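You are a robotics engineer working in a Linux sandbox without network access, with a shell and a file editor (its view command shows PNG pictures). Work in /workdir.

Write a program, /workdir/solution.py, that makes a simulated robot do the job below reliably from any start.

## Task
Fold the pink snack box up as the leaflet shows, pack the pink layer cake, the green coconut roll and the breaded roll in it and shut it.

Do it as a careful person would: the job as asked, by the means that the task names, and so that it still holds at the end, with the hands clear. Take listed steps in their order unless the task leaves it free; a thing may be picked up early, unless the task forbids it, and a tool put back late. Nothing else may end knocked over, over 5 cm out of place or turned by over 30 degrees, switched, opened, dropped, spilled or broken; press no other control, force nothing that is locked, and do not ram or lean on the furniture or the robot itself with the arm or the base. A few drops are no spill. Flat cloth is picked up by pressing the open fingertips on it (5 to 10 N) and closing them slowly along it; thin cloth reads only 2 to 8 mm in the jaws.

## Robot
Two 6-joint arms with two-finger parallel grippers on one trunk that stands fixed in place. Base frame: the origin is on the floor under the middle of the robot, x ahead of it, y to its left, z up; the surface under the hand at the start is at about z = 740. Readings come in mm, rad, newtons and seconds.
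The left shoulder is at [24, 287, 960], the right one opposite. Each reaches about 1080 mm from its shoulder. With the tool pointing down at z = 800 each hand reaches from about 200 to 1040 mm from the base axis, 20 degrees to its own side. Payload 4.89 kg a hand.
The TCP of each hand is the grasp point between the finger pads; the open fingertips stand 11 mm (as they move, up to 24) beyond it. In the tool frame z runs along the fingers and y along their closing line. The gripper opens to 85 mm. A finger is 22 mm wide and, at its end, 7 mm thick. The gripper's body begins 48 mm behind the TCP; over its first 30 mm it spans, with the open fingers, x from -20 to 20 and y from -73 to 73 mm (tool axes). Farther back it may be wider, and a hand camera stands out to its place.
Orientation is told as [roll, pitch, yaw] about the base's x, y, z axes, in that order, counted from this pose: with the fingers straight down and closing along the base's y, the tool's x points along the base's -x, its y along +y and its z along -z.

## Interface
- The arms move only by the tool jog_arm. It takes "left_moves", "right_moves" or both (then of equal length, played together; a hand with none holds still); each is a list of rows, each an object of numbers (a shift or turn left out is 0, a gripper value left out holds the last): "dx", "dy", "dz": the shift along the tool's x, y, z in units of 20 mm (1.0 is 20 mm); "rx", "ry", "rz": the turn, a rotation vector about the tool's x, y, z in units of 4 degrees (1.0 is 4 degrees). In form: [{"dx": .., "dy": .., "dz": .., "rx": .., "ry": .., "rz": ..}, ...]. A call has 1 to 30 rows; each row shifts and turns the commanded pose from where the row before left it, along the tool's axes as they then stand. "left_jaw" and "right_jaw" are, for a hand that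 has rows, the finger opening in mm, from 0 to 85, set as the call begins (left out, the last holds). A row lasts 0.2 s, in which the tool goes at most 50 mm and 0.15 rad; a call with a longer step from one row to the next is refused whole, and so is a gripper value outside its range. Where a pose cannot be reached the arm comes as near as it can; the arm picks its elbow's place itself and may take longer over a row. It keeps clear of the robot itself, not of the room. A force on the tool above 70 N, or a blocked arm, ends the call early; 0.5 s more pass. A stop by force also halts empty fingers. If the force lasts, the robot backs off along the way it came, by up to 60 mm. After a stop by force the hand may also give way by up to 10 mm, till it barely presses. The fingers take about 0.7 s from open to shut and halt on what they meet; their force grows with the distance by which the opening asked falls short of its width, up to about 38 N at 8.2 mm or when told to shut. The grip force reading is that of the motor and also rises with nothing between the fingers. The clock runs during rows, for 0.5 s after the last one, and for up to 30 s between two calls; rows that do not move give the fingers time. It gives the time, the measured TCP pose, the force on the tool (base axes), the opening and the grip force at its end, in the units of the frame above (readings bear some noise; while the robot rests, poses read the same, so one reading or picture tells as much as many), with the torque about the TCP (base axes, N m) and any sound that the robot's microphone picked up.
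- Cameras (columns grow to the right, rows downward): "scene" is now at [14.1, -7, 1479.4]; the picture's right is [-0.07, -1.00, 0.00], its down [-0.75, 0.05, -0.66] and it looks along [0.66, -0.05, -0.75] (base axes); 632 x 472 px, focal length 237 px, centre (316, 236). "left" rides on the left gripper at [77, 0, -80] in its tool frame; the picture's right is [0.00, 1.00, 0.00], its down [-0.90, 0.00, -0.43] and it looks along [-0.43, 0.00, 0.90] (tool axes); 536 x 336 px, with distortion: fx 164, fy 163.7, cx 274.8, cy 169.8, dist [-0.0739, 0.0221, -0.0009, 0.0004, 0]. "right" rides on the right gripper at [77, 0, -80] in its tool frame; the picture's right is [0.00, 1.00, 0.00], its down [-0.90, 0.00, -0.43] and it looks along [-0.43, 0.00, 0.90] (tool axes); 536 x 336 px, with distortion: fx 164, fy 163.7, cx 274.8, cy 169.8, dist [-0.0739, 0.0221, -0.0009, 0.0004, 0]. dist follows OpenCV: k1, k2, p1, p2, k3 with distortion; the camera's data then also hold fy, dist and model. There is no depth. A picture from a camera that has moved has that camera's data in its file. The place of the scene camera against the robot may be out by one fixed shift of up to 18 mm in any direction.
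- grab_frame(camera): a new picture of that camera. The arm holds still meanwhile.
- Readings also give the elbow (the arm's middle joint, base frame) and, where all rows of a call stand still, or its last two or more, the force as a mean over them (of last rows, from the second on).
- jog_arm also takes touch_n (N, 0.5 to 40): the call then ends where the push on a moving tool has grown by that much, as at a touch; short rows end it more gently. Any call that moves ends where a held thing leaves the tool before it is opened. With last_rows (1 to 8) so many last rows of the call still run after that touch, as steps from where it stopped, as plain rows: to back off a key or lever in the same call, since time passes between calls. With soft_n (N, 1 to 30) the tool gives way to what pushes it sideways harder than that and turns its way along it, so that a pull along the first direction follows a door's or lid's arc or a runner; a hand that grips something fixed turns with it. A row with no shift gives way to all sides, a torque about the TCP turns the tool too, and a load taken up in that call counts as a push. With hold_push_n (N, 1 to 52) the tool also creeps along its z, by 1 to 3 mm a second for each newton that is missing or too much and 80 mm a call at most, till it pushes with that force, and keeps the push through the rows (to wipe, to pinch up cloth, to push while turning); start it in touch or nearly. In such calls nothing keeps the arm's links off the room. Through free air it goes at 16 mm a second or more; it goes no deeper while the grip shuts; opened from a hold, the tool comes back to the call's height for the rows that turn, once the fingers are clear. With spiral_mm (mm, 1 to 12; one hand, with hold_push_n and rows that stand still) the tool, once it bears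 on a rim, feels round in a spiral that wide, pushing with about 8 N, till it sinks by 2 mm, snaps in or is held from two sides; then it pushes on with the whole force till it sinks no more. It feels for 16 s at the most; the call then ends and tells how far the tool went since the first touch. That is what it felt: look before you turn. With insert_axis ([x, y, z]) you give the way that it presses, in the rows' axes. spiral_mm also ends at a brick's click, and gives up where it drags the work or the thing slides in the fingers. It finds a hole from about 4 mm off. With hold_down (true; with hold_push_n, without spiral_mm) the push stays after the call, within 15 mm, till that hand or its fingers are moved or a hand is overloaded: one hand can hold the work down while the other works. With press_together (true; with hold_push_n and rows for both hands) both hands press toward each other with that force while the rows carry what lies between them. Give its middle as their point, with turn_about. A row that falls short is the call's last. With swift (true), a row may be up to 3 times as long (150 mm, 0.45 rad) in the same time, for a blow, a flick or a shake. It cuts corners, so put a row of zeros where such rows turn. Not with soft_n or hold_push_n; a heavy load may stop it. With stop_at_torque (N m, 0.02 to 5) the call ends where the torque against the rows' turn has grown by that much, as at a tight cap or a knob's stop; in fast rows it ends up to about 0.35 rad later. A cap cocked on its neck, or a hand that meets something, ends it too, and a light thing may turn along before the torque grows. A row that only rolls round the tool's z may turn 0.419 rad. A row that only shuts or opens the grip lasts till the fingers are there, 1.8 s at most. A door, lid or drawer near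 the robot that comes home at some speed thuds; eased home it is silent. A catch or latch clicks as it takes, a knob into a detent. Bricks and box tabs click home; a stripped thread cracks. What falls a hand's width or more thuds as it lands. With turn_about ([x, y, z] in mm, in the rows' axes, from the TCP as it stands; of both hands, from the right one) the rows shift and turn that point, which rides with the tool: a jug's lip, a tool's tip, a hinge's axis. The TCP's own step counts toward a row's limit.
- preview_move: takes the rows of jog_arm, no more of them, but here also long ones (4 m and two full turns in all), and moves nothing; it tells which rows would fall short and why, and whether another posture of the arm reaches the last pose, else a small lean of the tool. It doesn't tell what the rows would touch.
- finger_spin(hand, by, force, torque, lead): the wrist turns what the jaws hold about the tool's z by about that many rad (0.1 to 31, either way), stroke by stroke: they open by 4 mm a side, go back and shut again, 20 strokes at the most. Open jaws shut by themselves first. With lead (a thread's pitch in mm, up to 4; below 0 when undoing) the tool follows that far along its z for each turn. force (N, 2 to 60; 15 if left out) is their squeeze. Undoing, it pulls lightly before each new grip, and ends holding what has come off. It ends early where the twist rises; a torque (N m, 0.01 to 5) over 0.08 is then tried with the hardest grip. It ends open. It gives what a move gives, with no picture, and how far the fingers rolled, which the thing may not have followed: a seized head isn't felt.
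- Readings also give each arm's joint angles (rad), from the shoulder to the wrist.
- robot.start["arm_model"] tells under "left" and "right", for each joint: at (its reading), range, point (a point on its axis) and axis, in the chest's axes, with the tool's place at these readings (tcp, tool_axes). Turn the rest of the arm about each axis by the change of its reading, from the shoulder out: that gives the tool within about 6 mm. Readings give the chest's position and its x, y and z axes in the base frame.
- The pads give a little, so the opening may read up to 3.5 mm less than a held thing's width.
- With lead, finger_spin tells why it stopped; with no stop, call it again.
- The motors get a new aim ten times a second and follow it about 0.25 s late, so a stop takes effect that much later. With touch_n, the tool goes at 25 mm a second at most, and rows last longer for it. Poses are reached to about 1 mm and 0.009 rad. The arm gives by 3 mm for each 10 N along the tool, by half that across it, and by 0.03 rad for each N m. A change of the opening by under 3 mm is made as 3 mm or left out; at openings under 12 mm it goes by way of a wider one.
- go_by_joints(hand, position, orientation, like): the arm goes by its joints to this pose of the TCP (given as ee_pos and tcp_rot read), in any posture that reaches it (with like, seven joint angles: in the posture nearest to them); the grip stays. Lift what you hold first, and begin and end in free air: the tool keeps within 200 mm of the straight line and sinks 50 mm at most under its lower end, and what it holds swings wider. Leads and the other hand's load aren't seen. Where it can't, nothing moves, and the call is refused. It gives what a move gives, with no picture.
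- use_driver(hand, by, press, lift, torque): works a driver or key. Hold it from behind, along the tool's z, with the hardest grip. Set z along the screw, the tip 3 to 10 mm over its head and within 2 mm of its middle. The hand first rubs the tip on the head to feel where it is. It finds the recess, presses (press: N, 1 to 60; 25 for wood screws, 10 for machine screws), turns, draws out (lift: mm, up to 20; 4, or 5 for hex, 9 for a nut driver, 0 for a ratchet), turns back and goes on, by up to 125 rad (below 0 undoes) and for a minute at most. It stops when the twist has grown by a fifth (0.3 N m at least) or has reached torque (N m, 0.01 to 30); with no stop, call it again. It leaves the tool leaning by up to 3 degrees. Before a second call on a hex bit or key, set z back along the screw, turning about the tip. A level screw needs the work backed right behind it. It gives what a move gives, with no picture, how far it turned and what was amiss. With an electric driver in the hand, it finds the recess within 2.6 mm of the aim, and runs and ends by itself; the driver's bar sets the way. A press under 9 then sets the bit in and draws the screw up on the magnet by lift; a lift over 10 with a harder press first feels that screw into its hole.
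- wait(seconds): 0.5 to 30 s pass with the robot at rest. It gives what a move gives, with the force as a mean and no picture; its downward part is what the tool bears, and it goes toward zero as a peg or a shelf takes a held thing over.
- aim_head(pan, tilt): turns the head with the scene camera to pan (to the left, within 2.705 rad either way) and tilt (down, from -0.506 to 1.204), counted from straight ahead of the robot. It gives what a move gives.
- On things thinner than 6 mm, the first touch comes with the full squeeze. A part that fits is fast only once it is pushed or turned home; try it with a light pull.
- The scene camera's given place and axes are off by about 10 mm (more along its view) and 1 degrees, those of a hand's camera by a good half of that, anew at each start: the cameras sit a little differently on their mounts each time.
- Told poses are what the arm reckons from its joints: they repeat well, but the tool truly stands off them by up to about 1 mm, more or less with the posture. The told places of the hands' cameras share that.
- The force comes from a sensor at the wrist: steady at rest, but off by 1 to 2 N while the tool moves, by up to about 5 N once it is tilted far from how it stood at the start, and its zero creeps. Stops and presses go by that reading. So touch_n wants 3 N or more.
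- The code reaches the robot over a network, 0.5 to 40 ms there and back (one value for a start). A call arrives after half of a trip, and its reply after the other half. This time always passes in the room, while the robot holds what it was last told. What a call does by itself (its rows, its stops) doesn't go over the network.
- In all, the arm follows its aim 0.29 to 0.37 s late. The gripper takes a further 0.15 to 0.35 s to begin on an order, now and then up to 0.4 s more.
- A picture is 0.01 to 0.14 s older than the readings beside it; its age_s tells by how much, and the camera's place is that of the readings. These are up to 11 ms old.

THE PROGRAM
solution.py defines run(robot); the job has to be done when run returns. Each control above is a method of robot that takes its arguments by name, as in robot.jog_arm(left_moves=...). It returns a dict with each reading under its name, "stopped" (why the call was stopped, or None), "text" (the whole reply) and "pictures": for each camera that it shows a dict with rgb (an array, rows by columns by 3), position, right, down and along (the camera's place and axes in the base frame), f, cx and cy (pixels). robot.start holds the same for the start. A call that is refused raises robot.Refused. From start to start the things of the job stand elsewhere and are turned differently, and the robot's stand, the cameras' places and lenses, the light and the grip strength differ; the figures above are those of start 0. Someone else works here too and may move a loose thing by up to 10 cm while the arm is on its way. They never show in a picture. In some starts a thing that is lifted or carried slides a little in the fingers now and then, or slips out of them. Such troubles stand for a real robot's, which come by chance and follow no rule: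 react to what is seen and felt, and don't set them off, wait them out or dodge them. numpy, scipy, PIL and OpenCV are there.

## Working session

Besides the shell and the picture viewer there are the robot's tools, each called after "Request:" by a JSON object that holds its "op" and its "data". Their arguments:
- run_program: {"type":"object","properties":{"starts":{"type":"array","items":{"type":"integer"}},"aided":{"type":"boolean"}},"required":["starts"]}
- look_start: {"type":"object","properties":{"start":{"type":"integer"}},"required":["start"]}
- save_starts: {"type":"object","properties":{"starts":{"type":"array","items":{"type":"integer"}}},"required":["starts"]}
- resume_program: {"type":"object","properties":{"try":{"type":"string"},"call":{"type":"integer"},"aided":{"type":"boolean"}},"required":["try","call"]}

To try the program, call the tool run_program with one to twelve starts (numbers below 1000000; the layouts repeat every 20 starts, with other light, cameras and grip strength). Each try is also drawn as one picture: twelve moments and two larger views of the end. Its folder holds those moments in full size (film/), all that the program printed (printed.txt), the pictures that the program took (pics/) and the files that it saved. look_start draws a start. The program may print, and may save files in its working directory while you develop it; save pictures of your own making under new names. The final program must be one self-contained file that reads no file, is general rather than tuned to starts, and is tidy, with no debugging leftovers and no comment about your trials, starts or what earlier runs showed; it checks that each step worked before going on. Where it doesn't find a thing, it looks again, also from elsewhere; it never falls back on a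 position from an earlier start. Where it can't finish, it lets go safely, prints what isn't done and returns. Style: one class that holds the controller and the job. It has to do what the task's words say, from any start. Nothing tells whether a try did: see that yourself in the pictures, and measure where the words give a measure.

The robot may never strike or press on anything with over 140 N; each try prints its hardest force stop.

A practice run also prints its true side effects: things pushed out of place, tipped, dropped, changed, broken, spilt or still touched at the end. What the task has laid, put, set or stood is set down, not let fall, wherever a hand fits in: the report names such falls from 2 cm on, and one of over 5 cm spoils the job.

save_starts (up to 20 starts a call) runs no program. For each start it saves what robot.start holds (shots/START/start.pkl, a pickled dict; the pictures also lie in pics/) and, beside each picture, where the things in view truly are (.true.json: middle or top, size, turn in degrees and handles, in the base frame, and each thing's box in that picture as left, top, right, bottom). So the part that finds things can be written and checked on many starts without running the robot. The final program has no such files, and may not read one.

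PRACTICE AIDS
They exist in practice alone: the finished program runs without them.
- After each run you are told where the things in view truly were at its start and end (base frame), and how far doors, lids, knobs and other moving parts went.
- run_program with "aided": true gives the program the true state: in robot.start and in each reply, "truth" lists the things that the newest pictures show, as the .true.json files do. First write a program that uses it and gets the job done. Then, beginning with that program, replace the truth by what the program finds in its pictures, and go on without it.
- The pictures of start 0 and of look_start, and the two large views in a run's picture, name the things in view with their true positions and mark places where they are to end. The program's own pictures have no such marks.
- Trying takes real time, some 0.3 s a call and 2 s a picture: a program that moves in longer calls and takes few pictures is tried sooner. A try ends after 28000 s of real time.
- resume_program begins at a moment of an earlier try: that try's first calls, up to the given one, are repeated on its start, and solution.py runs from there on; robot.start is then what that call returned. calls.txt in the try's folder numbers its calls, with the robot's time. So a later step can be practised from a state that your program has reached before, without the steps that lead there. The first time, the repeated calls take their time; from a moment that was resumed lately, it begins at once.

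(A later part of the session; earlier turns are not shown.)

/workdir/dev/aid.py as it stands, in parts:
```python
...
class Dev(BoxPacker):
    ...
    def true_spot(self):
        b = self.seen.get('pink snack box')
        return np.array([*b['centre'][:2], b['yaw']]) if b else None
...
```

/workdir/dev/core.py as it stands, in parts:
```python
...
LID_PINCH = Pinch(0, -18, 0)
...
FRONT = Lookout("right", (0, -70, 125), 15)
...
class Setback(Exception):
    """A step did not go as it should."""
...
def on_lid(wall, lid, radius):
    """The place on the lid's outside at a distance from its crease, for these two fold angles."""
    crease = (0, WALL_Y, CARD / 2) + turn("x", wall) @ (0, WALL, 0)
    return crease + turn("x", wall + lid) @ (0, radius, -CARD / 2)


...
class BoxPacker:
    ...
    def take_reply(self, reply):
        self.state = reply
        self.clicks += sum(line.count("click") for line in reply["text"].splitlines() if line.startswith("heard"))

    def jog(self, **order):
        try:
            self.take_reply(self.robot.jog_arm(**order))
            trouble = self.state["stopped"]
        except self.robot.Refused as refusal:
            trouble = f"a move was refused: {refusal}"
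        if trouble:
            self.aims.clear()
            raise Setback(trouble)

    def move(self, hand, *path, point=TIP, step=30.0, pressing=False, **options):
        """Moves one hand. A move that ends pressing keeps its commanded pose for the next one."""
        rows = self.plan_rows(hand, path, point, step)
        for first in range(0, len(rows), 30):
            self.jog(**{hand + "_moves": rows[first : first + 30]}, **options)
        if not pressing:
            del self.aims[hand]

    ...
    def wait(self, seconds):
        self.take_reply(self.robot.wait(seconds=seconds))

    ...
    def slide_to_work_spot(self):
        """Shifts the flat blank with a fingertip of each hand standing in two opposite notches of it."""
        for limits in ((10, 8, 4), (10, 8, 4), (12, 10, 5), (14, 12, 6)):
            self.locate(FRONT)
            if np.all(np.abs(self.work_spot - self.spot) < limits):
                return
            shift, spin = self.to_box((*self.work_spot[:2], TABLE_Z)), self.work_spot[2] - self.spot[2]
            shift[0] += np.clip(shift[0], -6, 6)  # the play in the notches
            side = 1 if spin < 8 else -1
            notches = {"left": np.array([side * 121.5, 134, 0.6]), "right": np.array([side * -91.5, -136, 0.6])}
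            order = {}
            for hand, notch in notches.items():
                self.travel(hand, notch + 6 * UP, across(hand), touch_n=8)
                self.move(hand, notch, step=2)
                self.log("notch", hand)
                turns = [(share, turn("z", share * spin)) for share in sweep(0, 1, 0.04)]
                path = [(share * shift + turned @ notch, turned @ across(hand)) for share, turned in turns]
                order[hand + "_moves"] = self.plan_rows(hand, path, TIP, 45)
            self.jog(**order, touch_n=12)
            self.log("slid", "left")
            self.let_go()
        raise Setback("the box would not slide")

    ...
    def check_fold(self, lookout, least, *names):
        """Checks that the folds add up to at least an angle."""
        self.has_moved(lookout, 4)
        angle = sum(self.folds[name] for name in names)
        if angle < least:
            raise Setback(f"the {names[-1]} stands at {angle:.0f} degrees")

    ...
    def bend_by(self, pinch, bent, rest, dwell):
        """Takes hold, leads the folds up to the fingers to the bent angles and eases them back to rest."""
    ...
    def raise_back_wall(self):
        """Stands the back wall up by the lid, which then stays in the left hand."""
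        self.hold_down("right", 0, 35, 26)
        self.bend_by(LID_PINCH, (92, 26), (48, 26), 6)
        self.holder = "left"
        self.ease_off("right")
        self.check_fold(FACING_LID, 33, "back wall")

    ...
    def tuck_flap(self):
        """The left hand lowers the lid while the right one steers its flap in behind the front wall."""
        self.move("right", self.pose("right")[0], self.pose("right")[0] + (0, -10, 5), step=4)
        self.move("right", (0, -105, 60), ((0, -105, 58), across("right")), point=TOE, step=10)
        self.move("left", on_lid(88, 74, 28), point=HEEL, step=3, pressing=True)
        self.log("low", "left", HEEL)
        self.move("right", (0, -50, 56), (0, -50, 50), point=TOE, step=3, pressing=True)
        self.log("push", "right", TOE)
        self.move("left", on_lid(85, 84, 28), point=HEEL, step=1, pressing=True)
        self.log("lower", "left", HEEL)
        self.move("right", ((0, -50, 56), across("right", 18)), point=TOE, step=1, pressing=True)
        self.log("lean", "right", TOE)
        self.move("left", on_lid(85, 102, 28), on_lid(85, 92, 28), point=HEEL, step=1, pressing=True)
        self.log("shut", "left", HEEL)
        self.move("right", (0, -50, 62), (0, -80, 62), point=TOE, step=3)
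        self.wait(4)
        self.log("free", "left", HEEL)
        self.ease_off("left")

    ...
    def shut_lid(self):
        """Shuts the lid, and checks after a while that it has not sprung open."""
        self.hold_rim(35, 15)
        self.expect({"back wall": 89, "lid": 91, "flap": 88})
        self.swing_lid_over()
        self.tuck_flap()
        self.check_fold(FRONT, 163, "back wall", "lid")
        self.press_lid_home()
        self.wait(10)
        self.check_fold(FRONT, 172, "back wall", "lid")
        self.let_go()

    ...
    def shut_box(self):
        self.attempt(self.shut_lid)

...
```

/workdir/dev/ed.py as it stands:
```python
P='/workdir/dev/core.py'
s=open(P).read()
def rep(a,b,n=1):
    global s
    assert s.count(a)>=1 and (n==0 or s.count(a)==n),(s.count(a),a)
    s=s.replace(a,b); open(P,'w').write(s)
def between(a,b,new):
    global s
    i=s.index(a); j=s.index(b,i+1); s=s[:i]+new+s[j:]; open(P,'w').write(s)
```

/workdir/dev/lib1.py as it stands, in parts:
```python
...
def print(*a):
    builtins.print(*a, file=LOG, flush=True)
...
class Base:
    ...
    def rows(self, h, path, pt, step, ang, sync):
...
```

Request:
{"op": "resume_program", "data": {"try": "066_start100", "call": 200, "aided": true}}

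```text
start 100: the program ran to its end; ended at 848 s after 219 calls; force stops 1, the hardest at 73 N; side effects: none; picture: runs/076_start100/film.png
truly, at the start (base frame, mm): pink snack box middle [639.0, 79.0, 741.0], turned 4.0 degrees; pink layer cake middle [565.0, -247.0, 754.0], turned -90.0 degrees; pink snack box inside top [639.0, 81.0, 743.0], turned 4.0 degrees; green coconut roll middle [640.0, -241.0, 755.0], turned -86.0 degrees; breaded roll middle [715.0, -235.0, 755.0], turned -82.0 degrees; pink snack box left back ear middle [521.0, 162.0, 741.0], turned to 0.0 degrees (shut 90.0, open 0.0); pink snack box left side middle [528.0, 71.0, 741.0], turned to -0.0 degrees (shut 90.0, open 0.0); pink snack box back wall middle [632.0, 171.0, 741.0], turned to -0.0 degrees (shut 90.0, open 0.0); pink snack box left lid wing middle [525.0, 253.0, 741.0], turned to 0.0 degrees (shut 90.0, open 0.0); steel cake dish middle [640.0, -241.0, 744.0], turned -86.0 degrees; pink snack box lid middle [626.0, 257.0, 741.0], turned to -0.0 degrees (shut 90.0, open 0.0); pink snack box left front ear middle [535.0, -21.0, 741.0], turned to -0.0 degrees (shut 90.0, open 0.0); square bamboo tray middle [638.0, -480.0, 751.0], turned -90.0 degrees; pink snack box front wall middle [646.0, -12.0, 741.0], turned to -0.0 degrees (shut 90.0, open 0.0); pink snack box wall top middle [648.0, -41.0, 741.0], turned to -0.0 degrees (shut 90.0, open 0.0); pink snack box right back ear middle [744.0, 179.0, 741.0], turned to 0.0 degrees (shut 90.0, open 0.0)
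truly, at the end (base frame, mm): pink snack box middle [594.0, -6.0, 741.0], turned -2.0 degrees; pink layer cake middle [547.0, -2.0, 753.0], turned -92.0 degrees; pink snack box inside top [594.0, -4.0, 743.0], turned -2.0 degrees; green coconut roll middle [594.0, -4.0, 754.0], turned -91.0 degrees; breaded roll middle [643.0, -3.0, 754.0], turned -91.0 degrees; pink snack box wall top middle [592.0, -69.0, 791.0], turned to 92.4 degrees (shut 90.0, open 0.0); pink snack box front wall middle [592.0, -72.0, 767.0], turned to 89.4 degrees (shut 90.0, open 0.0); pink snack box inner wall middle [592.0, -65.0, 767.0], turned to 86.8 degrees (shut 90.0, open 0.0); pink snack box lid flap middle [596.0, 42.0, 906.0], turned to 56.2 degrees (shut 90.0, open 0.0); pink snack box lid middle [597.0, 77.0, 840.0], turned to 53.2 degrees (shut 90.0, open 0.0); pink snack box left side middle [508.0, -3.0, 767.0], turned to 89.9 degrees (shut 90.0, open 0.0); pink snack box right side middle [681.0, -8.0, 767.0], turned to 89.9 degrees (shut 90.0, open 0.0); pink snack box left lid wing middle [515.0, 60.0, 838.0], turned to 91.9 degrees (shut 90.0, open 0.0); pink snack box right lid wing middle [677.0, 56.0, 838.0], turned to 91.7 degrees (shut 90.0, open 0.0); pink snack box left back ear middle [538.0, 60.0, 767.0], turned to 89.4 degrees (shut 90.0, open 0.0); pink snack box right back ear middle [655.0, 56.0, 767.0], turned to 89.3 degrees (shut 90.0, open 0.0)
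truly, parts that move: pink snack box left back ear turns from 90 (shut) to 0 (open) degrees: 0 at the start, 0 to 96.2 on the way, 89.4 at the end; pink snack box left side turns from 90 (shut) to 0 (open) degrees: -0 at the start, -0 to 90 on the way, 89.9 at the end; pink snack box back wall turns from 90 (shut) to 0 (open) degrees: -0 at the start, -0 to 90.7 on the way, 51.4 at the end; pink snack box left lid wing turns from 90 (shut) to 0 (open) degrees: 0 at the start, 0 to 159.2 on the way, 91.9 at the end; pink snack box lid turns from 90 (shut) to 0 (open) degrees: -0 at the start, -0 to 88.1 on the way, 53.2 at the end; pink snack box left front ear turns from 90 (shut) to 0 (open) degrees: -0 at the start, -0 to -0 on the way, -0 at the end; pink snack box front wall turns from 90 (shut) to 0 (open) degrees: -0 at the start, -0 to 90.6 on the way, 89.4 at the end; pink snack box wall top turns from 90 (shut) to 0 (open) degrees: -0 at the start, -0 to 93.1 on the way, 92.4 at the end
the lid stands at 111 degrees
```

```bash
cd /workdir; dev/pr | grep -v " snack \|grip \|room\|pads"; cat runs/076_start100/printed.txt; tail -12 runs/076_start100/all.txt
```

```text
/workdir/runs/076_start100
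433 == lift_lid call 200
449 . pried 14 0.5,255.1,91.0 L -0,10,5 R 2,-7,25 FW=89 WT=93 IW=86 LID=31 FLA=9 FS=90 FBE=95 NS=90 NBE=96 (593,34,-1)
466 . lifted -0.4,152.9,150.4 L 0,1,-0 R 1,-6,25 BW=13 LID=64 FLA=3 (593,35,-1)
475 fit 1 l err -0.4,0.5,-0.4 BW 0/0 LID 31/31
475 == raise_back_wall call 216
478 fit 2 l err -0.6,0.8,-0.5 BW 1/0 LID 31/31
488 . pinched -0.1,206.1,57.8 L 1,0,-2 R -1,-1,28 BW=0 LID=32 FLA=0
494 TEXT ['stopped (right hand): the force on the tool passed its limit at 73 N (the readings are from after the stop); the commanded pose is now the measured 
494 . bent 1.2,16.1,145.7 L -1,0,-0 R -1,-4,7 BW=78 LID=39 (594,25,-1)
497 . rest -0.9,128.6,138.3 L 1,-4,-4 R -1,2,5 BW=42 LID=30 (593,27,-1)
502 fit 3 r err -0.5,0,0.1 BW 43/41 LID 30/31
502 == fold_wing near call 229
508 . outside -140.9,146.4,110.9 L 0,-0,-1 R -0,-1,1 LID=31 (593,30,-1)
524 . creased -49.3,114.9,120.3 L 2,2,-1 R -2,-3,1 NWG=159 (594,30,-1)
530 fit 4 r err 0,-0.5,0.3 NWG 95/94
530 == fold_wing far call 238
536 . outside 142.3,146.6,111.0 L 1,0,-1 R 0,-1,2 NWG=94 (593,30,-1)
552 . creased 50.5,114.5,120.6 L -1,2,-2 R 2,-2,3 FWG=157 (592,30,-1)
559 fit 5 r err -0.3,-2.9,0.1 FWG 95/92
559 == fold_flap call 247
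575 fit 6 r err 0.2,-3,-0.0 BW 43/38 LID 30/32 FLA 0/-0
582 . rim 0.2,-67.6,50.1 L 1,-0,-1 R -1,1,20 BW=37 (593,30,-1)
585 fit 7 l err 0.2,3.2,0.2 BW 38/37 LID 33/32 FLA -5/-0
587 fit 8 l err -0.2,3,0.1 BW 38/37 LID 33/32 FLA -4/-0
595 . pinched -45.9,154.6,168.2 L 0,1,-1 R -1,1,20 FLA=-2 FWG=92 (594,30,-1)
606 . bent -44.2,169.8,127.8 L -3,-2,-0 R -0,-1,20 BW=23 LID=24 FLA=115 (594,32,-1)
610 . rest -44.1,130.3,168.0 L -1,-0,1 R -0,1,20 BW=36 LID=33 FLA=64
627 fit 9 r err 0,-2.9,-0.3 BW 33/35 LID 36/33 FLA 66/64
627 == pack pink layer cake -48.0 call 283
630 fit 10 r err 0.1,-2.8,-0.0
654 fit 15 r err 0.2,-2,0.2
659 . down -48.5,6.8,10.1 L 0,0,-0 R -1,1,1 
665 fit 16 r err 0,-3.2,-0.0
665 == pack green coconut roll 0.0 call 310
668 fit 17 r err 0.1,-3.2,-0.5
698 fit 22 r err 0,-2.6,0.2
704 . down 0.3,5.2,9.9 L 0,-0,-1 R -0,1,-1 
709 fit 23 r err 0,-2.9,-0.0
709 == pack breaded roll 48.0 call 342
712 fit 24 r err 0.1,-3,-0.1
736 fit 29 r err -0.4,-1.7,-0.0
741 . down 49.1,8,9.3 L 1,-0,-0 R -0,1,-1 
747 fit 30 r err 0.1,-2.9,-0.1
747 == check_packed pink layer cake green coconut roll breaded roll call 370
749 fit 31 r err -0.1,-2.8,-0.0
749 == shut_lid call 372
756 fit 32 r err 0.1,-3.2,-0.3 BW 33/35 LID 36/33 FLA 66/64
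765 . rim 0.3,-70.1,47.8 L 0,0,-1 R -0,-1,14 
768 fit 33 l err -0.1,-2.5,-0.2 BW 32/35 LID 36/33 FLA 53/64
782 . swung 0,29.3,82.2 L 0,1,1 R -0,-2,14 BW=86 LID=61
788 . low 0.1,42.7,61.6 L 1,-0,2 R -0,1,-1 BW=88 LID=75
793 . push 1,-52.6,55.3 L 1,5,4 R -1,-11,11 BW=91 FLA=77 (595,45,-1)
794 . lower 0.3,45.4,61.9 L 1,2,9 R -0,-9,7 FLA=75 (595,46,-1)
796 . lean 0.3,-51.2,56.3 L 1,3,9 R -0,-3,-0 LID=76 FLA=73 (595,47,-1)
800 . shut 0.3,44.6,55.4 L -1,3,4 R 0,1,-0 LID=85 FLA=35
808 . free 0.4,44.3,55.6 L -0,2,4 R -0,1,-1 (595,46,-1)
811 fit 34 r err -0.1,-2.7,-0.0 BW 87/90 LID 77/74 FLA 47/51
827 . press 0.4,-25.6,56.4 L -1,-2,8 R -0,1,-1 BW=87 LID=88 FBE=89 NBE=89 NWG=92 (594,-6,-2)
846 fit 35 r err 0,-1.3,-0.1 BW 34 LID 77/53 FLA 47/56
848 fit 36 r err 0.3,-2.8,0.1 BW 34 LID 77/53 FLA 47/56
848 SETBACK shut_lid the lid stands at 111 degrees
the lid stands at 111 degrees
406 815.4 l [ -0.5  21.6 106. ] e[-0.5 -0.3 -0.3] f[ 0.1  0.5 -1.6] r [  -0.2 -169.6  130.6] e[0. 0. 0.] f[-0.2  1.2 -0.7] 0.0 34.4
407 816.7 l [ -0.6 -35.  104.4] e[-0.6  0.3  0.7] f[ 0.1  1.7 -0.2] r [  -0.3 -169.7  130.6] e[0. 0. 0.] f[-0.1  1.2 -1.1] 0.0 34.3
408 817.9 l [  0.9 -35.6  81.6] e[ 0.9 -0.3 -0.2] f[0.9 0.4 0.2] r [  -0.2 -169.5  130.6] e[0. 0. 0.] f[-0.4  1.5 -0.8] 0.0 35.0
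409 820.4 l [  0.2 -36.1  60.4] e[ 0.2 -0.8  3.6] f[-1.8 -2.5  8.8] r [  -0.4 -169.6  130.8] e[0. 0. 0.] f[-0.   1.2 -0.7] 0.0 34.5
410 826.9 l [  0.4 -35.9  60.2] e[ 0.4 -0.6  3.4] f[-1.2 -1.7  8.4] r [  -0.4 -169.6  130.8] e[0. 0. 0.] f[-0.   1.3 -1. ] 0.0 35.3
411 827.9 l [  0.4 -35.9  60.2] e[ 0.4 -0.6  3.4] f[-0.8 -2.1  8.2] r [   0.6 -169.7  129.8] e[ 0.6  0.3 -0.2] f[-0.2  1.  -0.7] 0.0 34.8
412 829.2 l [  0.  -35.5  68. ] e[-0.3  0.5 -0.2] f[ 0.3  0.8 -0.4] r [   0.7 -169.7  129.7] e[0. 0. 0.] f[-0.1  0.9 -0.4] 0.0 34.5
413 830.8 l [ -0.  -36.2 169.9] e[-0.1 -0.7 -0.1] f[ 0.6  0.3 -1.1] r [   0.7 -169.7  129.7] e[0. 0. 0.] f[ 0.1  1.2 -0.7] 0.0 35.0
414 833.7 l [  0.5 290.3 171.1] e[0.5 0.3 1.1] f[ 1.   0.  -0.7] r [   0.8 -169.5  129.8] e[0. 0. 0.] f[-0.2  1.1 -0.6] 0.0 35.1
415 844.2 l [  0.5 289.8 171.1] e[0. 0. 0.] f[ 0.6 -0.5 -0.6] r [   0.8 -169.6  129.7] e[0. 0. 0.] f[-0.   1.1 -0.8] 0.0 34.7
416 845.8 l [  0.4 289.9 171.1] e[0. 0. 0.] f[ 0.6 -0.4 -0.2] r [ -0.7 -70.3 124.9] e[-0.7 -0.3 -0.1] f[-0.4  1.1 -0.9] 0.0 34.9
418 847.7 l [ -5.8 340.  171.2] e[0. 0. 0.] f[ 0.2 -0.5 -0.5] r [ -0.4 -70.3 124.4] e[-0.4 -0.3 -0.6] f[-0.6  0.9 -0.8] 0.0 35.0
```

View /workdir/runs/076_start100/film.png

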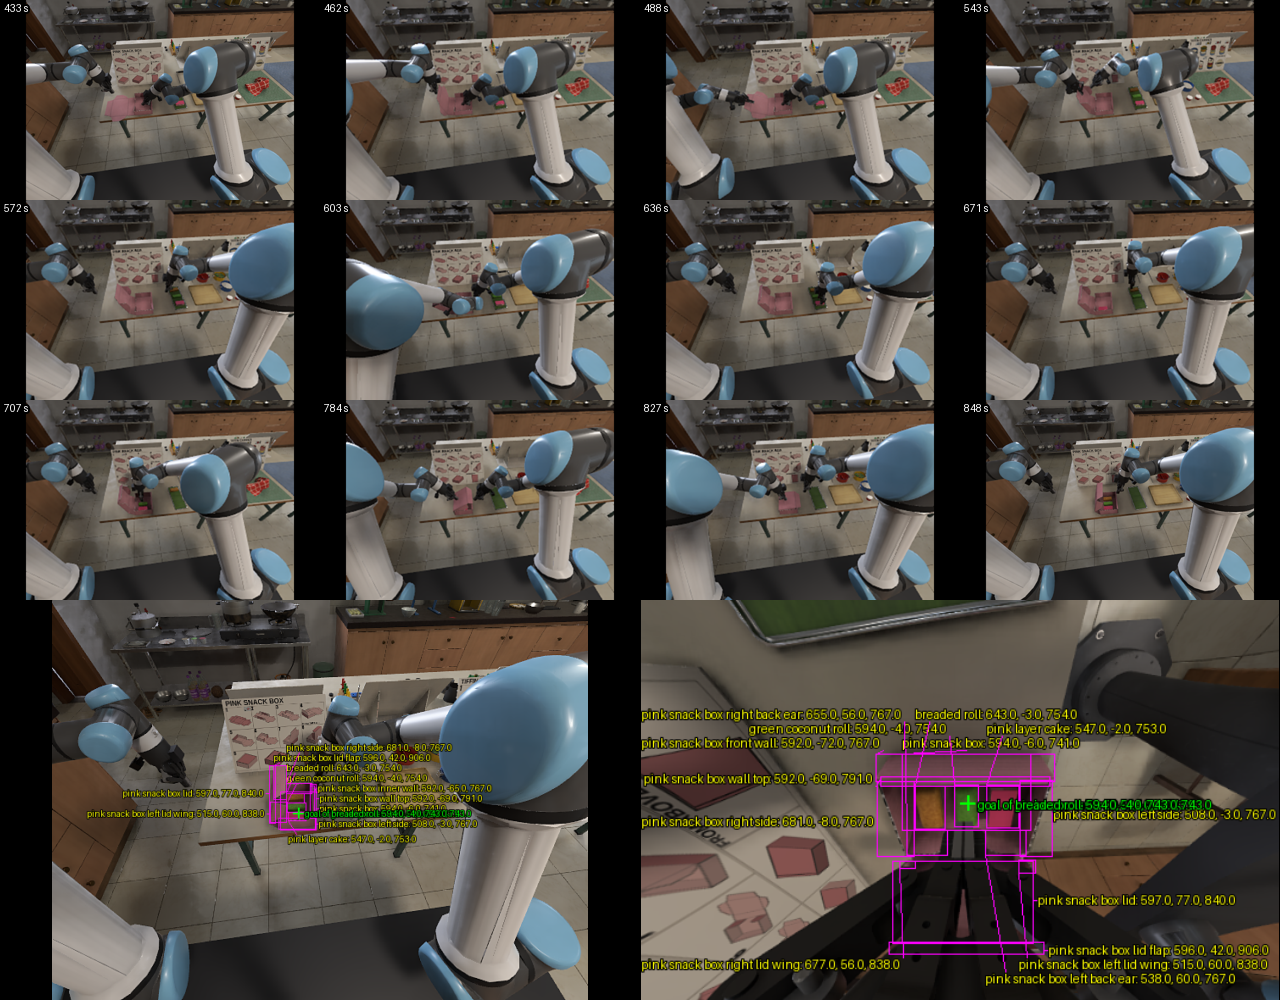

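```bash
cd /workdir; for d in runs/06[26]_* runs/075_*; do echo -n "$(basename $d) "; sed -n '/== shut_lid/,$p' $d/log.txt | grep -E "fit|swung|low |push|lower" | head -6 | sed -E 's/^[0-9]+ +//; s/ L [-0-9,]+ R [-0-9,]+//; s/fit [0-9]+ //; s/(FBE|NBE|NWG|FWG|NS|FS|WT|IW|FW)=[-0-9]+//g; s/  */ /g' | tr '\n' ' '; echo; done | cut -c1-260
```

```text
062_start101 r err -0.4,-1.1,0.2 l err -1.3,1.2,-0.3 . swung 1.8,28.5,83.1 BW=91 LID=51 . low 1.6,42.3,63.6 LID=65 . push 0.2,-49.8,52.6 LID=61 FLA=108 . lower 1.8,43.6,61.9 LID=69 
062_start102 r err -0.3,-2.1,0.2 l err 0.4,-0.5,0.2 . swung 0.4,29.7,81.4 BW=91 LID=53 . low 0.5,43.9,61.8 LID=69 . push -0.6,-49.9,52.6 LID=65 FLA=109 . lower 0.6,45.2,60.6 BW=89 LID=74 FLA=106 
062_start104 r err 0.7,-0.3,0.2 l err -1.5,0.9,-0.4 . swung -0.5,28.7,81.0 BW=91 LID=52 . low -0.5,42.7,61.6 LID=68 . push 0.1,-50.5,53.0 LID=64 FLA=109 . lower -0.5,44.4,61.3 BW=89 LID=70 
062_start106 r err 1.0,-1.7,-0.2 l err 0.3,1.4,0.1 . swung 1.1,29.9,80.9 BW=91 LID=53 (603,57,1) . low 0.8,44.0,62.1 LID=68 (603,56,1) . push -0.2,-49.7,52.6 LID=64 FLA=108 . lower 1.0,45.1,60.5 BW=89 LID=73 FLA=107 
062_start107 
062_start109 
062_start110 r err 0.1,-0.8,-0.4 l err -0.1,1.2,-0.6 . swung 0.5,27.7,80.6 BW=91 LID=54 . low 0.6,41.2,61.1 LID=71 (597,49,1) . push -0.3,-51.0,53.1 LID=68 FLA=108 . lower 0.9,42.7,60.6 BW=89 LID=74 (597,49,0) 
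066_start100 r err -0.1,-2.4,-0.4 l err -0.2,-0.1,-0.5 . swung 1.0,28.5,82.1 BW=91 LID=53 . low 1.4,42.5,63.4 LID=67 . push 0.5,-50.3,52.3 FLA=109 (593,34,-1) . lower 1.4,43.4,61.0 BW=89 LID=73 FLA=107 (593,35,-1) 
066_start111 r err -0.2,-1.7,0.1 l err 0.3,0.9,0.2 . swung 1.3,28.4,82.1 BW=91 LID=53 . low 1.2,42.5,62.7 LID=68 . push 1.1,-50.2,53.5 LID=65 FLA=108 . lower 1.2,43.9,61.2 BW=89 LID=72 FLA=107 
066_start112 r err 1.0,-1.6,-0.7 l err 0.8,0.5,-0.4 . swung 0.9,29.6,81.0 BW=91 LID=53 . low 0.6,43.9,62.4 LID=67 . push 0.6,-50.0,53.1 LID=66 FLA=109 . lower 1.0,44.7,60.3 BW=89 LID=73 FLA=107 
066_start113 r err -1.1,-1.5,0.5 l err -0.6,2.7,0.3 . swung -0.3,28.3,81.6 BW=91 LID=53 . low 0.5,42.6,62.6 LID=68 . push 0.3,-50.3,52.2 LID=66 FLA=108 . lower 0.1,44.2,60.8 BW=89 LID=73 FLA=105 
066_start116 r err -0.5,-1.5,-0.1 l err -0.6,3.3,0.1 . swung -0.8,28.4,82.6 BW=91 LID=53 (594,45,-1) . low -0.1,42.2,64.3 LID=64 (594,43,-1) . push -0.6,-50.1,51.8 LID=61 FLA=109 . lower 0.1,43.7,62.5 BW=89 LID=68 
066_start117 r err 0.1,-1.6,-0.5 l err 0.2,0.1,0.2 . swung 0.4,29.5,81.3 BW=91 LID=53 . low 0.5,43.7,62.7 LID=66 . push 0.5,-50.0,53.3 LID=62 FLA=108 . lower 0.5,45.3,61.6 BW=89 LID=69 
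066_start118 r err 0.9,0.0,-0.6 l err -0.0,1.1,-0.1 . swung 0.3,29.0,79.4 BW=91 LID=54 . low 0.4,43.4,60.6 LID=71 . push 0.3,-51.2,53.1 FLA=108 . lower 0.5,44.7,60.2 BW=89 LID=73 
066_start119 r err -0.6,-2.1,-0.4 l err -0.9,1.7,-0.7 . swung 0.4,30.2,81.2 BW=91 LID=53 . low 0.4,44.0,62.0 LID=68 . push -0.3,-49.5,52.5 LID=66 FLA=109 . lower 0.2,45.3,60.5 BW=89 LID=72 FLA=107 
066_start127 r err 0.3,1.1,0.3 l err -1.4,1.3,0.4 . swung 0.8,29.6,81.0 BW=91 LID=52 (597,-53,2) . low 1.0,43.7,61.5 LID=68 . push 0.5,-50.7,52.9 LID=65 FLA=110 (597,-53,1) . lower 1.2,45.5,62.2 BW=89 LID=66 
075_start401 r err 0.9,-1.4,0.3 l err -0.5,-0.4,0.2 . swung 1.0,28.9,81.5 BW=91 LID=53 (599,64,0) . low 0.8,43.4,62.7 LID=67 . push -0.2,-50.1,52.8 LID=63 FLA=109 (599,63,0) . lower 1.1,44.5,62.4 LID=68 
075_start403 r err 0.3,-1.9,0.3 l err -0.1,-0.5,0.2 . swung -1.8,27.1,82.5 BW=87 LID=58 . low -1.1,42.0,62.5 BW=91 LID=68 . push -0.4,-50.2,52.5 LID=66 FLA=108 . lower -1.2,43.3,60.9 BW=89 LID=73 FLA=106 
075_start407 r err -0.4,-2.4,0.1 l err 0.0,0.8,0.3 . swung 0.8,27.7,82.1 BW=87 LID=60 . low 0.7,41.7,62.6 BW=90 LID=71 . push 0.9,-50.1,52.6 FLA=106 . lower 0.7,43.6,61.1 BW=87 LID=76 FLA=103 
075_start409 r err -0.2,-1.6,-0.8 l err -0.5,1.7,-0.6 . swung 0.3,28.2,83.3 BW=84 LID=63 . low 0.2,41.8,63.7 BW=86 LID=75  . push 0.4,-50.3,52.4 FLA=103 . lower 0.4,43.0,62.2 LID=76  
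075_start415 r err -0.2,-1.8,-0.2 l err -0.1,-1.5,-0.4 . swung -0.9,29.7,80.7 BW=89 LID=56 . low -0.6,44.1,61.0 LID=71 (648,-33,2) . push 0.3,-50.6,52.2 FLA=108 . lower -0.2,45.7,60.3 LID=74 
075_start419 
```

```bash
cd /workdir/dev && python - <<'E'
from ed import *
rep('self.bend_by(LID_PINCH, (92, 26), (48, 26), 6)','self.bend_by(LID_PINCH, (95, 6), (49, 22), 6)')
rep('on_lid(88, 74, 28)','on_lid(88, 70, 28)')
between('    def jog(self, **order):','    def move(self, hand','''    def command(self, control, **order):
        try:
            self.take_reply(control(**order))
            trouble = self.state["stopped"]
        except self.robot.Refused as refusal:
            trouble = f"a move was refused: {refusal}"
        if trouble:
            self.aims.clear()
            raise Setback(trouble)

''')
rep('self.jog(**{hand + "_moves": rows[first : first + 30]}, **options)','self.command(self.robot.jog_arm, **{hand + "_moves": rows[first : first + 30]}, **options)')
rep('self.jog(**order, touch_n=12)','self.command(self.robot.jog_arm, **order, touch_n=12)')
rep('self.take_reply(self.robot.wait(seconds=seconds))','self.command(self.robot.wait, seconds=seconds)')
E
cd /workdir; grep -n "self.jog\|take_reply" dev/core.py; dev/rs 076_start100 372 <<'E'
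global ATTEMPTS
ATTEMPTS = 1
try:
    b.shut_box()
except Setback as e: print(e)
E
```

```text
369:    def take_reply(self, reply):
375:            self.take_reply(control(**order))
428:        self.take_reply(self.robot.jog_arm(**{hand + "_moves": [{}], hand + "_jaw": float(opening)}))
```

Request:
{"op": "resume_program", "data": {"try": "076_start100", "call": 372, "aided": true}}

```text
start 100: the program ran to its end; ended at 849 s after 47 calls; force stops 1, the hardest at 73 N; side effects: none; picture: runs/077_start100/film.png
truly, at the start (base frame, mm): pink snack box middle [639.0, 79.0, 741.0], turned 4.0 degrees; pink layer cake middle [565.0, -247.0, 754.0], turned -90.0 degrees; pink snack box inside top [639.0, 81.0, 743.0], turned 4.0 degrees; green coconut roll middle [640.0, -241.0, 755.0], turned -86.0 degrees; breaded roll middle [715.0, -235.0, 755.0], turned -82.0 degrees; pink snack box left back ear middle [521.0, 162.0, 741.0], turned to 0.0 degrees (shut 90.0, open 0.0); pink snack box left side middle [528.0, 71.0, 741.0], turned to -0.0 degrees (shut 90.0, open 0.0); pink snack box back wall middle [632.0, 171.0, 741.0], turned to -0.0 degrees (shut 90.0, open 0.0); pink snack box left lid wing middle [525.0, 253.0, 741.0], turned to 0.0 degrees (shut 90.0, open 0.0); steel cake dish middle [640.0, -241.0, 744.0], turned -86.0 degrees; pink snack box lid middle [626.0, 257.0, 741.0], turned to -0.0 degrees (shut 90.0, open 0.0); pink snack box left front ear middle [535.0, -21.0, 741.0], turned to -0.0 degrees (shut 90.0, open 0.0); square bamboo tray middle [638.0, -480.0, 751.0], turned -90.0 degrees; pink snack box front wall middle [646.0, -12.0, 741.0], turned to -0.0 degrees (shut 90.0, open 0.0); pink snack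 box wall top middle [648.0, -41.0, 741.0], turned to -0.0 degrees (shut 90.0, open 0.0); pink snack box right back ear middle [744.0, 179.0, 741.0], turned to 0.0 degrees (shut 90.0, open 0.0)
truly, at the end (base frame, mm): pink snack box wall top middle [593.0, -31.0, 791.0], turned to 93.0 degrees (shut 90.0, open 0.0); pink snack box front wall middle [593.0, -35.0, 767.0], turned to 89.4 degrees (shut 90.0, open 0.0); pink snack box lid flap middle [593.0, -23.0, 771.0], turned to 87.1 degrees (shut 90.0, open 0.0); pink snack box inner wall middle [593.0, -27.0, 767.0], turned to 86.2 degrees (shut 90.0, open 0.0); steel cake dish middle [640.0, -241.0, 744.0], turned -86.0 degrees; pink snack box lid middle [594.0, 39.0, 792.0], turned to 92.5 degrees (shut 90.0, open 0.0); pink snack box left side middle [508.0, 34.0, 767.0], turned to 89.9 degrees (shut 90.0, open 0.0); pink snack box right side middle [681.0, 31.0, 767.0], turned to 89.8 degrees (shut 90.0, open 0.0); square bamboo tray middle [638.0, -480.0, 751.0], turned -90.0 degrees; leaflet middle [924.0, 40.0, 873.0], turned -90.0 degrees; carrier handle middle [881.0, -370.0, 748.0], turned -90.0 degrees
truly, parts that move: pink snack box left back ear turns from 90 (shut) to 0 (open) degrees: 0 at the start, 0 to 96.2 on the way, 89.4 at the end; pink snack box left side turns from 90 (shut) to 0 (open) degrees: -0 at the start, -0 to 90 on the way, 89.9 at the end; pink snack box back wall turns from 90 (shut) to 0 (open) degrees: -0 at the start, -0 to 88.5 on the way, 87.5 at the end; pink snack box left lid wing turns from 90 (shut) to 0 (open) degrees: 0 at the start, 0 to 159.2 on the way, 92.6 at the end; pink snack box lid turns from 90 (shut) to 0 (open) degrees: -0 at the start, -0 to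 92.5 on the way, 92.5 at the end; pink snack box left front ear turns from 90 (shut) to 0 (open) degrees: -0 at the start, -0 to -0 on the way, -0 at the end; pink snack box front wall turns from 90 (shut) to 0 (open) degrees: -0 at the start, -0 to 89.8 on the way, 89.4 at the end; pink snack box wall top turns from 90 (shut) to 0 (open) degrees: -0 at the start, -0 to 93.1 on the way, 93 at the end
```

```bash
cd /workdir; dev/pr; dev/rs 076_start100 372 <<'E'
global on_lid
plain = on_lid
on_lid = lambda w, l, r: plain(w, 77 if (l == 70 and b.setbacks == 0) else l, r)
try:
    b.shut_box()
except Setback as e: print(e)
E
```

```text
/workdir/runs/077_start100
749 == shut_lid call 372
755 fit 1 r err 0,-3,-0.1 BW 33/35 LID 36/33 FLA 66/64
764 . rim 0.1,-69,48.7 L 0,0,-1 R 0,-1,14 FW=90 WT=93 IW=86 BW=35 LID=33 FLA=64 FS=90 FBE=94 NS=90 NBE=96 (594,32,-1)
766 fit 2 l err -0.2,-2,-0.2 BW 32/35 LID 37/33 FLA 52/64
781 . swung 1.4,29.2,81.7 L -1,0,2 R 0,-2,13 BW=86 LID=62 FWG=92 NWG=94
786 . low 1.8,44.1,63.8 L 1,-0,3 R -1,1,-1 BW=88 LID=69
792 . push 0.1,-50.3,52.4 L -1,2,5 R -3,-2,4 LID=67 FLA=105
793 . lower 1.8,45,60.2 L 0,2,6 R -2,-2,4 BW=86 LID=78 FLA=101 FBE=90 NBE=90
796 . lean 0.6,-50.1,56.7 L 2,1,6 R -0,-2,-1 
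799 . shut 1.7,44.3,57.2 L 2,1,6 R -1,-3,-1 LID=85 FLA=99
807 . free 1.6,44.1,55.6 L 2,-0,3 R -0,1,-0 LID=87 FLA=91
810 fit 3 r err 0.3,-2.4,0.1 BW 86/87 LID 88/87 FLA 88/91
826 . press 0.7,-24.9,53.2 L 0,1,-0 R -0,1,-1 LID=92 FLA=87
845 fit 4 r err 0.3,-2.6,0.2 BW 90/88 LID 89/92 FLA 88/87
```

Request:
{"op": "resume_program", "data": {"try": "076_start100", "call": 372, "aided": true}}

```text
start 100: the program ran to its end; ended at 948 s after 96 calls; force stops 0; side effects: none; picture: runs/078_start100/film.png
truly, at the start (base frame, mm): pink snack box middle [639.0, 79.0, 741.0], turned 4.0 degrees; pink layer cake middle [565.0, -247.0, 754.0], turned -90.0 degrees; pink snack box inside top [639.0, 81.0, 743.0], turned 4.0 degrees; green coconut roll middle [640.0, -241.0, 755.0], turned -86.0 degrees; breaded roll middle [715.0, -235.0, 755.0], turned -82.0 degrees; pink snack box left back ear middle [521.0, 162.0, 741.0], turned to 0.0 degrees (shut 90.0, open 0.0); pink snack box left side middle [528.0, 71.0, 741.0], turned to -0.0 degrees (shut 90.0, open 0.0); pink snack box back wall middle [632.0, 171.0, 741.0], turned to -0.0 degrees (shut 90.0, open 0.0); pink snack box left lid wing middle [525.0, 253.0, 741.0], turned to 0.0 degrees (shut 90.0, open 0.0); steel cake dish middle [640.0, -241.0, 744.0], turned -86.0 degrees; pink snack box lid middle [626.0, 257.0, 741.0], turned to -0.0 degrees (shut 90.0, open 0.0); pink snack box left front ear middle [535.0, -21.0, 741.0], turned to -0.0 degrees (shut 90.0, open 0.0); square bamboo tray middle [638.0, -480.0, 751.0], turned -90.0 degrees; pink snack box front wall middle [646.0, -12.0, 741.0], turned to -0.0 degrees (shut 90.0, open 0.0); pink snack box wall top middle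 [648.0, -41.0, 741.0], turned to -0.0 degrees (shut 90.0, open 0.0); pink snack box right back ear middle [744.0, 179.0, 741.0], turned to 0.0 degrees (shut 90.0, open 0.0)
truly, at the end (base frame, mm): pink snack box wall top middle [592.0, -69.0, 791.0], turned to 92.5 degrees (shut 90.0, open 0.0); pink snack box front wall middle [592.0, -73.0, 767.0], turned to 89.4 degrees (shut 90.0, open 0.0); steel cake dish middle [640.0, -241.0, 744.0], turned -86.0 degrees; pink snack box lid flap middle [592.0, -61.0, 771.0], turned to 87.2 degrees (shut 90.0, open 0.0); pink snack box inner wall middle [592.0, -65.0, 767.0], turned to 86.7 degrees (shut 90.0, open 0.0); pink snack box lid middle [595.0, 1.0, 792.0], turned to 92.4 degrees (shut 90.0, open 0.0); pink snack box left lid wing middle [513.0, 2.0, 773.0], turned to 90.2 degrees (shut 90.0, open 0.0); pink snack box left side middle [509.0, -2.0, 767.0], turned to 89.8 degrees (shut 90.0, open 0.0); pink snack box right side middle [682.0, -10.0, 767.0], turned to 89.7 degrees (shut 90.0, open 0.0); square bamboo tray middle [638.0, -480.0, 751.0], turned -90.0 degrees; leaflet middle [924.0, 40.0, 873.0], turned -90.0 degrees; carrier handle middle [881.0, -370.0, 748.0], turned -90.0 degrees; red tin middle [830.0, -530.0, 763.0], turned -90.0 degrees
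truly, parts that move: pink snack box left back ear turns from 90 (shut) to 0 (open) degrees: 0 at the start, 0 to 95.9 on the way, 89.4 at the end; pink snack box left side turns from 90 (shut) to 0 (open) degrees: -0 at the start, -0 to 89.9 on the way, 89.8 at the end; pink snack box back wall turns from 90 (shut) to 0 (open) degrees: -0 at the start, -0 to 90.7 on the way, 87.4 at the end; pink snack box left lid wing turns from 90 (shut) to 0 (open) degrees: 0 at the start, 0 to 93.8 on the way, 90.2 at the end; pink snack box lid turns from 90 (shut) to 0 (open) degrees: -0 at the start, -0 to 92.4 on the way, 92.4 at the end; pink snack box left front ear turns from 90 (shut) to 0 (open) degrees: -0 at the start, -0 to -0 on the way, -0 at the end; pink snack box front wall turns from 90 (shut) to 0 (open) degrees: -0 at the start, -0 to 90.6 on the way, 89.4 at the end; pink snack box wall top turns from 90 (shut) to 0 (open) degrees: -0 at the start, -0 to 93 on the way, 92.5 at the end
```

```bash
cd /workdir; dev/pr
```

```text
/workdir/runs/078_start100
749 == shut_lid call 372
755 fit 1 r err 0.1,-3,-0.1 BW 33/35 LID 36/33 FLA 66/64
764 . rim 0.7,-69.6,48.3 L 0,0,-1 R -0,-2,14 FW=90 WT=93 BW=35 LID=33 FLA=64 FS=90 FBE=94 NS=90 NBE=96 NWG=94 (594,32,-1)
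766 fit 2 l err 0.1,-1.4,-0.1 BW 32/35 LID 37/33 FLA 52/64
781 . swung 0.6,29.7,81.8 L 0,0,1 R -0,-2,13 IW=86 BW=86 LID=61 FWG=92
787 . low 0.9,42.3,60.7 L 0,0,2 R -1,1,-2 BW=88 LID=76
792 . push 1.2,-51.9,53.5 L 0,5,4 R -1,-7,6 BW=91 FLA=72 (596,47,-1)
794 . lower 1.4,45.9,60.7 L 1,1,8 R -1,-6,5 BW=89 LID=79 FLA=68
796 . lean -0.1,-50.4,56.8 L 1,-0,3 R -0,1,-1 LID=82 FLA=55
799 . shut 1.2,44.1,55.5 L -1,-2,4 R -1,2,-1 LID=86 FLA=33
807 . free 1.3,44.4,55.6 L -1,-1,5 R -0,1,-0 (596,48,-1)
810 fit 3 r err -0.4,-3.5,-0.1 BW 89/89 LID 77/76 FLA 55/50
826 . press 0.7,-25.1,56.3 L -1,-1,8 R -0,1,-1 BW=87 LID=88 FLA=36 FBE=90 NBE=90 NWG=92 (593,-5,-2)
845 fit 4 r err 0.1,-1.4,0.2 BW 57 LID 46/53 FLA 55/57
847 fit 5 r err 0.4,-3.1,-0.2 BW 57 LID 46/53 FLA 55/57
847 SETBACK shut_lid the lid stands at 103 degrees
855 fit 6 r err 0.4,-2.8,-0.4 BW 57 LID 46/53 FLA 55/57
863 . rim 1.2,-68.6,48.6 L 1,0,-1 R -0,-1,14 BW=50 LID=53 FLA=57
865 fit 7 l err 0.5,5.9,-0.3 BW 54/50 LID 52/53 FLA 58/57
880 . swung 0.5,28.3,79.5 L 1,0,0 R -0,-6,13 BW=84 LID=68 FBE=92 FWG=90 NBE=92 (594,-7,-3)
886 . low 0.6,42.8,61.4 L 1,0,0 R -1,1,-2 BW=86 LID=77 FBE=90 NBE=90 (595,-7,-3)
890 . push 0.1,-50.4,52.2 L 1,2,1 R -2,-3,4 FLA=104
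892 . lower 0.5,42.7,60.4 L -1,-2,8 R -2,-2,3 
894 . lean -0.3,-50.8,57.2 L -1,1,7 R -1,-2,-1 LID=80 FLA=102 (595,-6,-3)
898 . shut 1.1,42.5,56.8 L -1,0,8 R -1,-3,-1 LID=85
906 . free 0.9,42.3,54.0 L 1,-1,2 R -0,1,-2 LID=90 FLA=89
909 fit 8 r err 0,-2.3,0.3 BW 86/87 LID 91/90 FLA 88/89
925 . press -0.3,-24.5,53.1 L 1,-0,-0 R -1,1,-1 LID=92 FLA=87
944 fit 9 r err -0.4,-2.6,-0.1 BW 85/87 LID 93/92 FLA 88/87
```

```bash
cd /workdir; for d in runs/06[26]_* runs/075_*; do sed -n '/ free /,$p' $d/log.txt | grep fit | head -2 | sed -E 's/.* BW/BW/' | tr '\n' '|'; echo; done
cd dev; python - <<'E'
from ed import *
rep('on_lid(88, 70, 28)','on_lid(88, 68, 28)')
rep('self.check_fold(FRONT, 163, "back wall", "lid")','self.check_fold(FRONT, 245, "back wall", "lid", "flap")')
E
cd ..; cat > dev/tsh <<'X'
#!/bin/bash
# tsh RUN CALL dx dy dturn : shut with a wrong idea of where the box is
cd /workdir; dev/rs $1 $2 <<E
global ATTEMPTS
ATTEMPTS = 1
swing = b.swing_lid_over
def off():
    b.spot = b.true_spot() + ($3, $4, $5); b.aims.clear(); swing()
b.swing_lid_over = off
try:
    b.shut_box()
except Setback as e: print(e)
E
X
chmod +x dev/tsh; dev/tsh 076_start100 372 0 -6 0
```

```text
BW 85/87 LID 84/83 FLA 87/93|BW 81 LID 97/92 FLA 87/88|
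BW 88/87 LID 87/88 FLA 88/90|BW 89 LID 89/93 FLA 88/87|
BW 83/87 LID 91/87 FLA 88/91|BW 81 LID 97/92 FLA 88/88|
BW 81/87 LID 94/88 FLA 88/90|BW 82 LID 96/92 FLA 88/88|


BW 83/88 LID 95/92 FLA 88/87|BW 84 LID 95/92 FLA 88/87|
BW 86/87 LID 89/88 FLA 88/91|BW 88 LID 90/92 FLA 88/87|
BW 85/87 LID 88/87 FLA 88/91|BW 86 LID 93/92 FLA 88/87|
BW 86/87 LID 89/88 FLA 88/90|BW 86 LID 93/93 FLA 88/87|
BW 81/87 LID 94/88 FLA 88/90|BW 81 LID 97/93 FLA 88/87|
BW 85/87 LID 86/85 FLA 88/92|BW 86 LID 92/92 FLA 88/88|
BW 81/87 LID 93/87 FLA 88/91|BW 81 LID 97/92 FLA 88/87|
BW 90/88 LID 89/95 FLA 88/84|BW 90 LID 89/95 FLA 88/84|
BW 82/87 LID 92/88 FLA 88/91|BW 81 LID 97/92 FLA 88/88|
BW 81/87 LID 93/88 FLA 88/90|BW 82 LID 96/92 FLA 88/87|
BW 80/87 LID 95/88 FLA 88/90|BW 81 LID 97/92 FLA 88/88|
BW 82/87 LID 92/88 FLA 88/91|BW 82 LID 96/92 FLA 88/87|
BW 80/87 LID 95/88 FLA 88/90|BW 81 LID 96/92 FLA 88/87|
BW 85/87 LID 86/85 FLA 88/92|BW 86 LID 92/92 FLA 88/87|
BW 89/88 LID 89/94 FLA 88/86|BW 90 LID 89/94 FLA 88/86|
```

Request:
{"op": "resume_program", "data": {"try": "076_start100", "call": 372, "aided": true}}

```text
start 100: the program ran to its end; ended at 848 s after 47 calls; force stops 0; side effects: none; picture: runs/079_start100/film.png
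truly, at the start (base frame, mm): pink snack box middle [639.0, 79.0, 741.0], turned 4.0 degrees; pink layer cake middle [565.0, -247.0, 754.0], turned -90.0 degrees; pink snack box inside top [639.0, 81.0, 743.0], turned 4.0 degrees; green coconut roll middle [640.0, -241.0, 755.0], turned -86.0 degrees; breaded roll middle [715.0, -235.0, 755.0], turned -82.0 degrees; pink snack box left back ear middle [521.0, 162.0, 741.0], turned to 0.0 degrees (shut 90.0, open 0.0); pink snack box left side middle [528.0, 71.0, 741.0], turned to -0.0 degrees (shut 90.0, open 0.0); pink snack box back wall middle [632.0, 171.0, 741.0], turned to -0.0 degrees (shut 90.0, open 0.0); pink snack box left lid wing middle [525.0, 253.0, 741.0], turned to 0.0 degrees (shut 90.0, open 0.0); steel cake dish middle [640.0, -241.0, 744.0], turned -86.0 degrees; pink snack box lid middle [626.0, 257.0, 741.0], turned to -0.0 degrees (shut 90.0, open 0.0); pink snack box left front ear middle [535.0, -21.0, 741.0], turned to -0.0 degrees (shut 90.0, open 0.0); square bamboo tray middle [638.0, -480.0, 751.0], turned -90.0 degrees; pink snack box front wall middle [646.0, -12.0, 741.0], turned to -0.0 degrees (shut 90.0, open 0.0); pink snack box wall top middle [648.0, -41.0, 741.0], turned to -0.0 degrees (shut 90.0, open 0.0); pink snack box right back ear middle [744.0, 179.0, 741.0], turned to 0.0 degrees (shut 90.0, open 0.0)
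truly, at the end (base frame, mm): pink snack box wall top middle [593.0, -32.0, 791.0], turned to 93.0 degrees (shut 90.0, open 0.0); pink snack box front wall middle [593.0, -35.0, 767.0], turned to 89.4 degrees (shut 90.0, open 0.0); pink snack box inner wall middle [593.0, -28.0, 767.0], turned to 86.2 degrees (shut 90.0, open 0.0); pink snack box lid flap middle [593.0, -24.0, 765.0], turned to 85.0 degrees (shut 90.0, open 0.0); steel cake dish middle [640.0, -241.0, 744.0], turned -86.0 degrees; pink snack box lid middle [595.0, 38.0, 789.0], turned to 94.7 degrees (shut 90.0, open 0.0); pink snack box right side middle [681.0, 30.0, 767.0], turned to 89.9 degrees (shut 90.0, open 0.0); pink snack box left side middle [508.0, 33.0, 767.0], turned to 89.9 degrees (shut 90.0, open 0.0); pink snack box back wall middle [596.0, 99.0, 767.0], turned to 88.0 degrees (shut 90.0, open 0.0); square bamboo tray middle [638.0, -480.0, 751.0], turned -90.0 degrees; leaflet middle [924.0, 40.0, 873.0], turned -90.0 degrees; carrier handle middle [881.0, -370.0, 748.0], turned -90.0 degrees
truly, parts that move: pink snack box left back ear turns from 90 (shut) to 0 (open) degrees: 0 at the start, 0 to 95.9 on the way, 92.4 at the end; pink snack box left side turns from 90 (shut) to 0 (open) degrees: -0 at the start, -0 to 89.9 on the way, 89.9 at the end; pink snack box back wall turns from 90 (shut) to 0 (open) degrees: -0 at the start, -0 to 90.6 on the way, 88 at the end; pink snack box left lid wing turns from 90 (shut) to 0 (open) degrees: 0 at the start, 0 to 93.8 on the way, 93.8 at the end; pink snack box lid turns from 90 (shut) to 0 (open) degrees: -0 at the start, -0 to 94.7 on the way, 94.7 at the end; pink snack box left front ear turns from 90 (shut) to 0 (open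) degrees: -0 at the start, -0 to -0 on the way, -0 at the end; pink snack box front wall turns from 90 (shut) to 0 (open) degrees: -0 at the start, -0 to 89.6 on the way, 89.4 at the end; pink snack box wall top turns from 90 (shut) to 0 (open) degrees: -0 at the start, -0 to 93 on the way, 93 at the end
```

```bash
cd /workdir; dev/pr; dev/tsh 076_start100 372 0 3.5 0
```

```text
/workdir/runs/079_start100
749 == shut_lid call 372
755 fit 1 r err 0.1,-3,-0.1 BW 33/35 LID 36/33 FLA 66/64
763 . rim 0.1,-68.9,48.7 L 0,0,-1 R 0,-1,14 FW=90 WT=93 BW=35 LID=33 FLA=64 FS=90 FBE=94 NS=90 NBE=96 NWG=94 (594,32,-1)
765 fit 2 l err -0.1,-2.4,-0.2 BW 32/35 LID 36/33 FLA 53/64
780 . swung 0.6,29.1,81.3 L 1,1,2 R 1,-2,11 IW=86 BW=89 LID=60 FWG=92
786 . low 0.8,44.3,63.7 L 1,1,2 R -0,1,-1 LID=68
790 . push 0.2,-50.3,52.4 L 1,3,4 R -2,-3,4 LID=65 FLA=103
793 . lower 0.6,44.6,59.5 L -1,1,6 R -1,-2,3 LID=78 FLA=100
795 . lean 0.1,-50.8,55.9 L -1,2,6 R 0,-2,-1 FLA=97
798 . shut 0.5,43.9,52.0 L 1,0,-2 R -0,1,-1 LID=95 FLA=85 NBE=94
806 . free 0.6,43.9,52.1 L 0,0,-1 R -0,1,-1 
810 fit 3 r err 0,-3.3,-0.2 BW 89/88 LID 90/95 FLA 88/85
825 . press -0.2,-24.3,53.0 L 0,0,-1 R -0,1,-1 
844 fit 4 r err 0.2,-3.2,-0.2 BW 89/88 LID 90/95 FLA 88/85
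```

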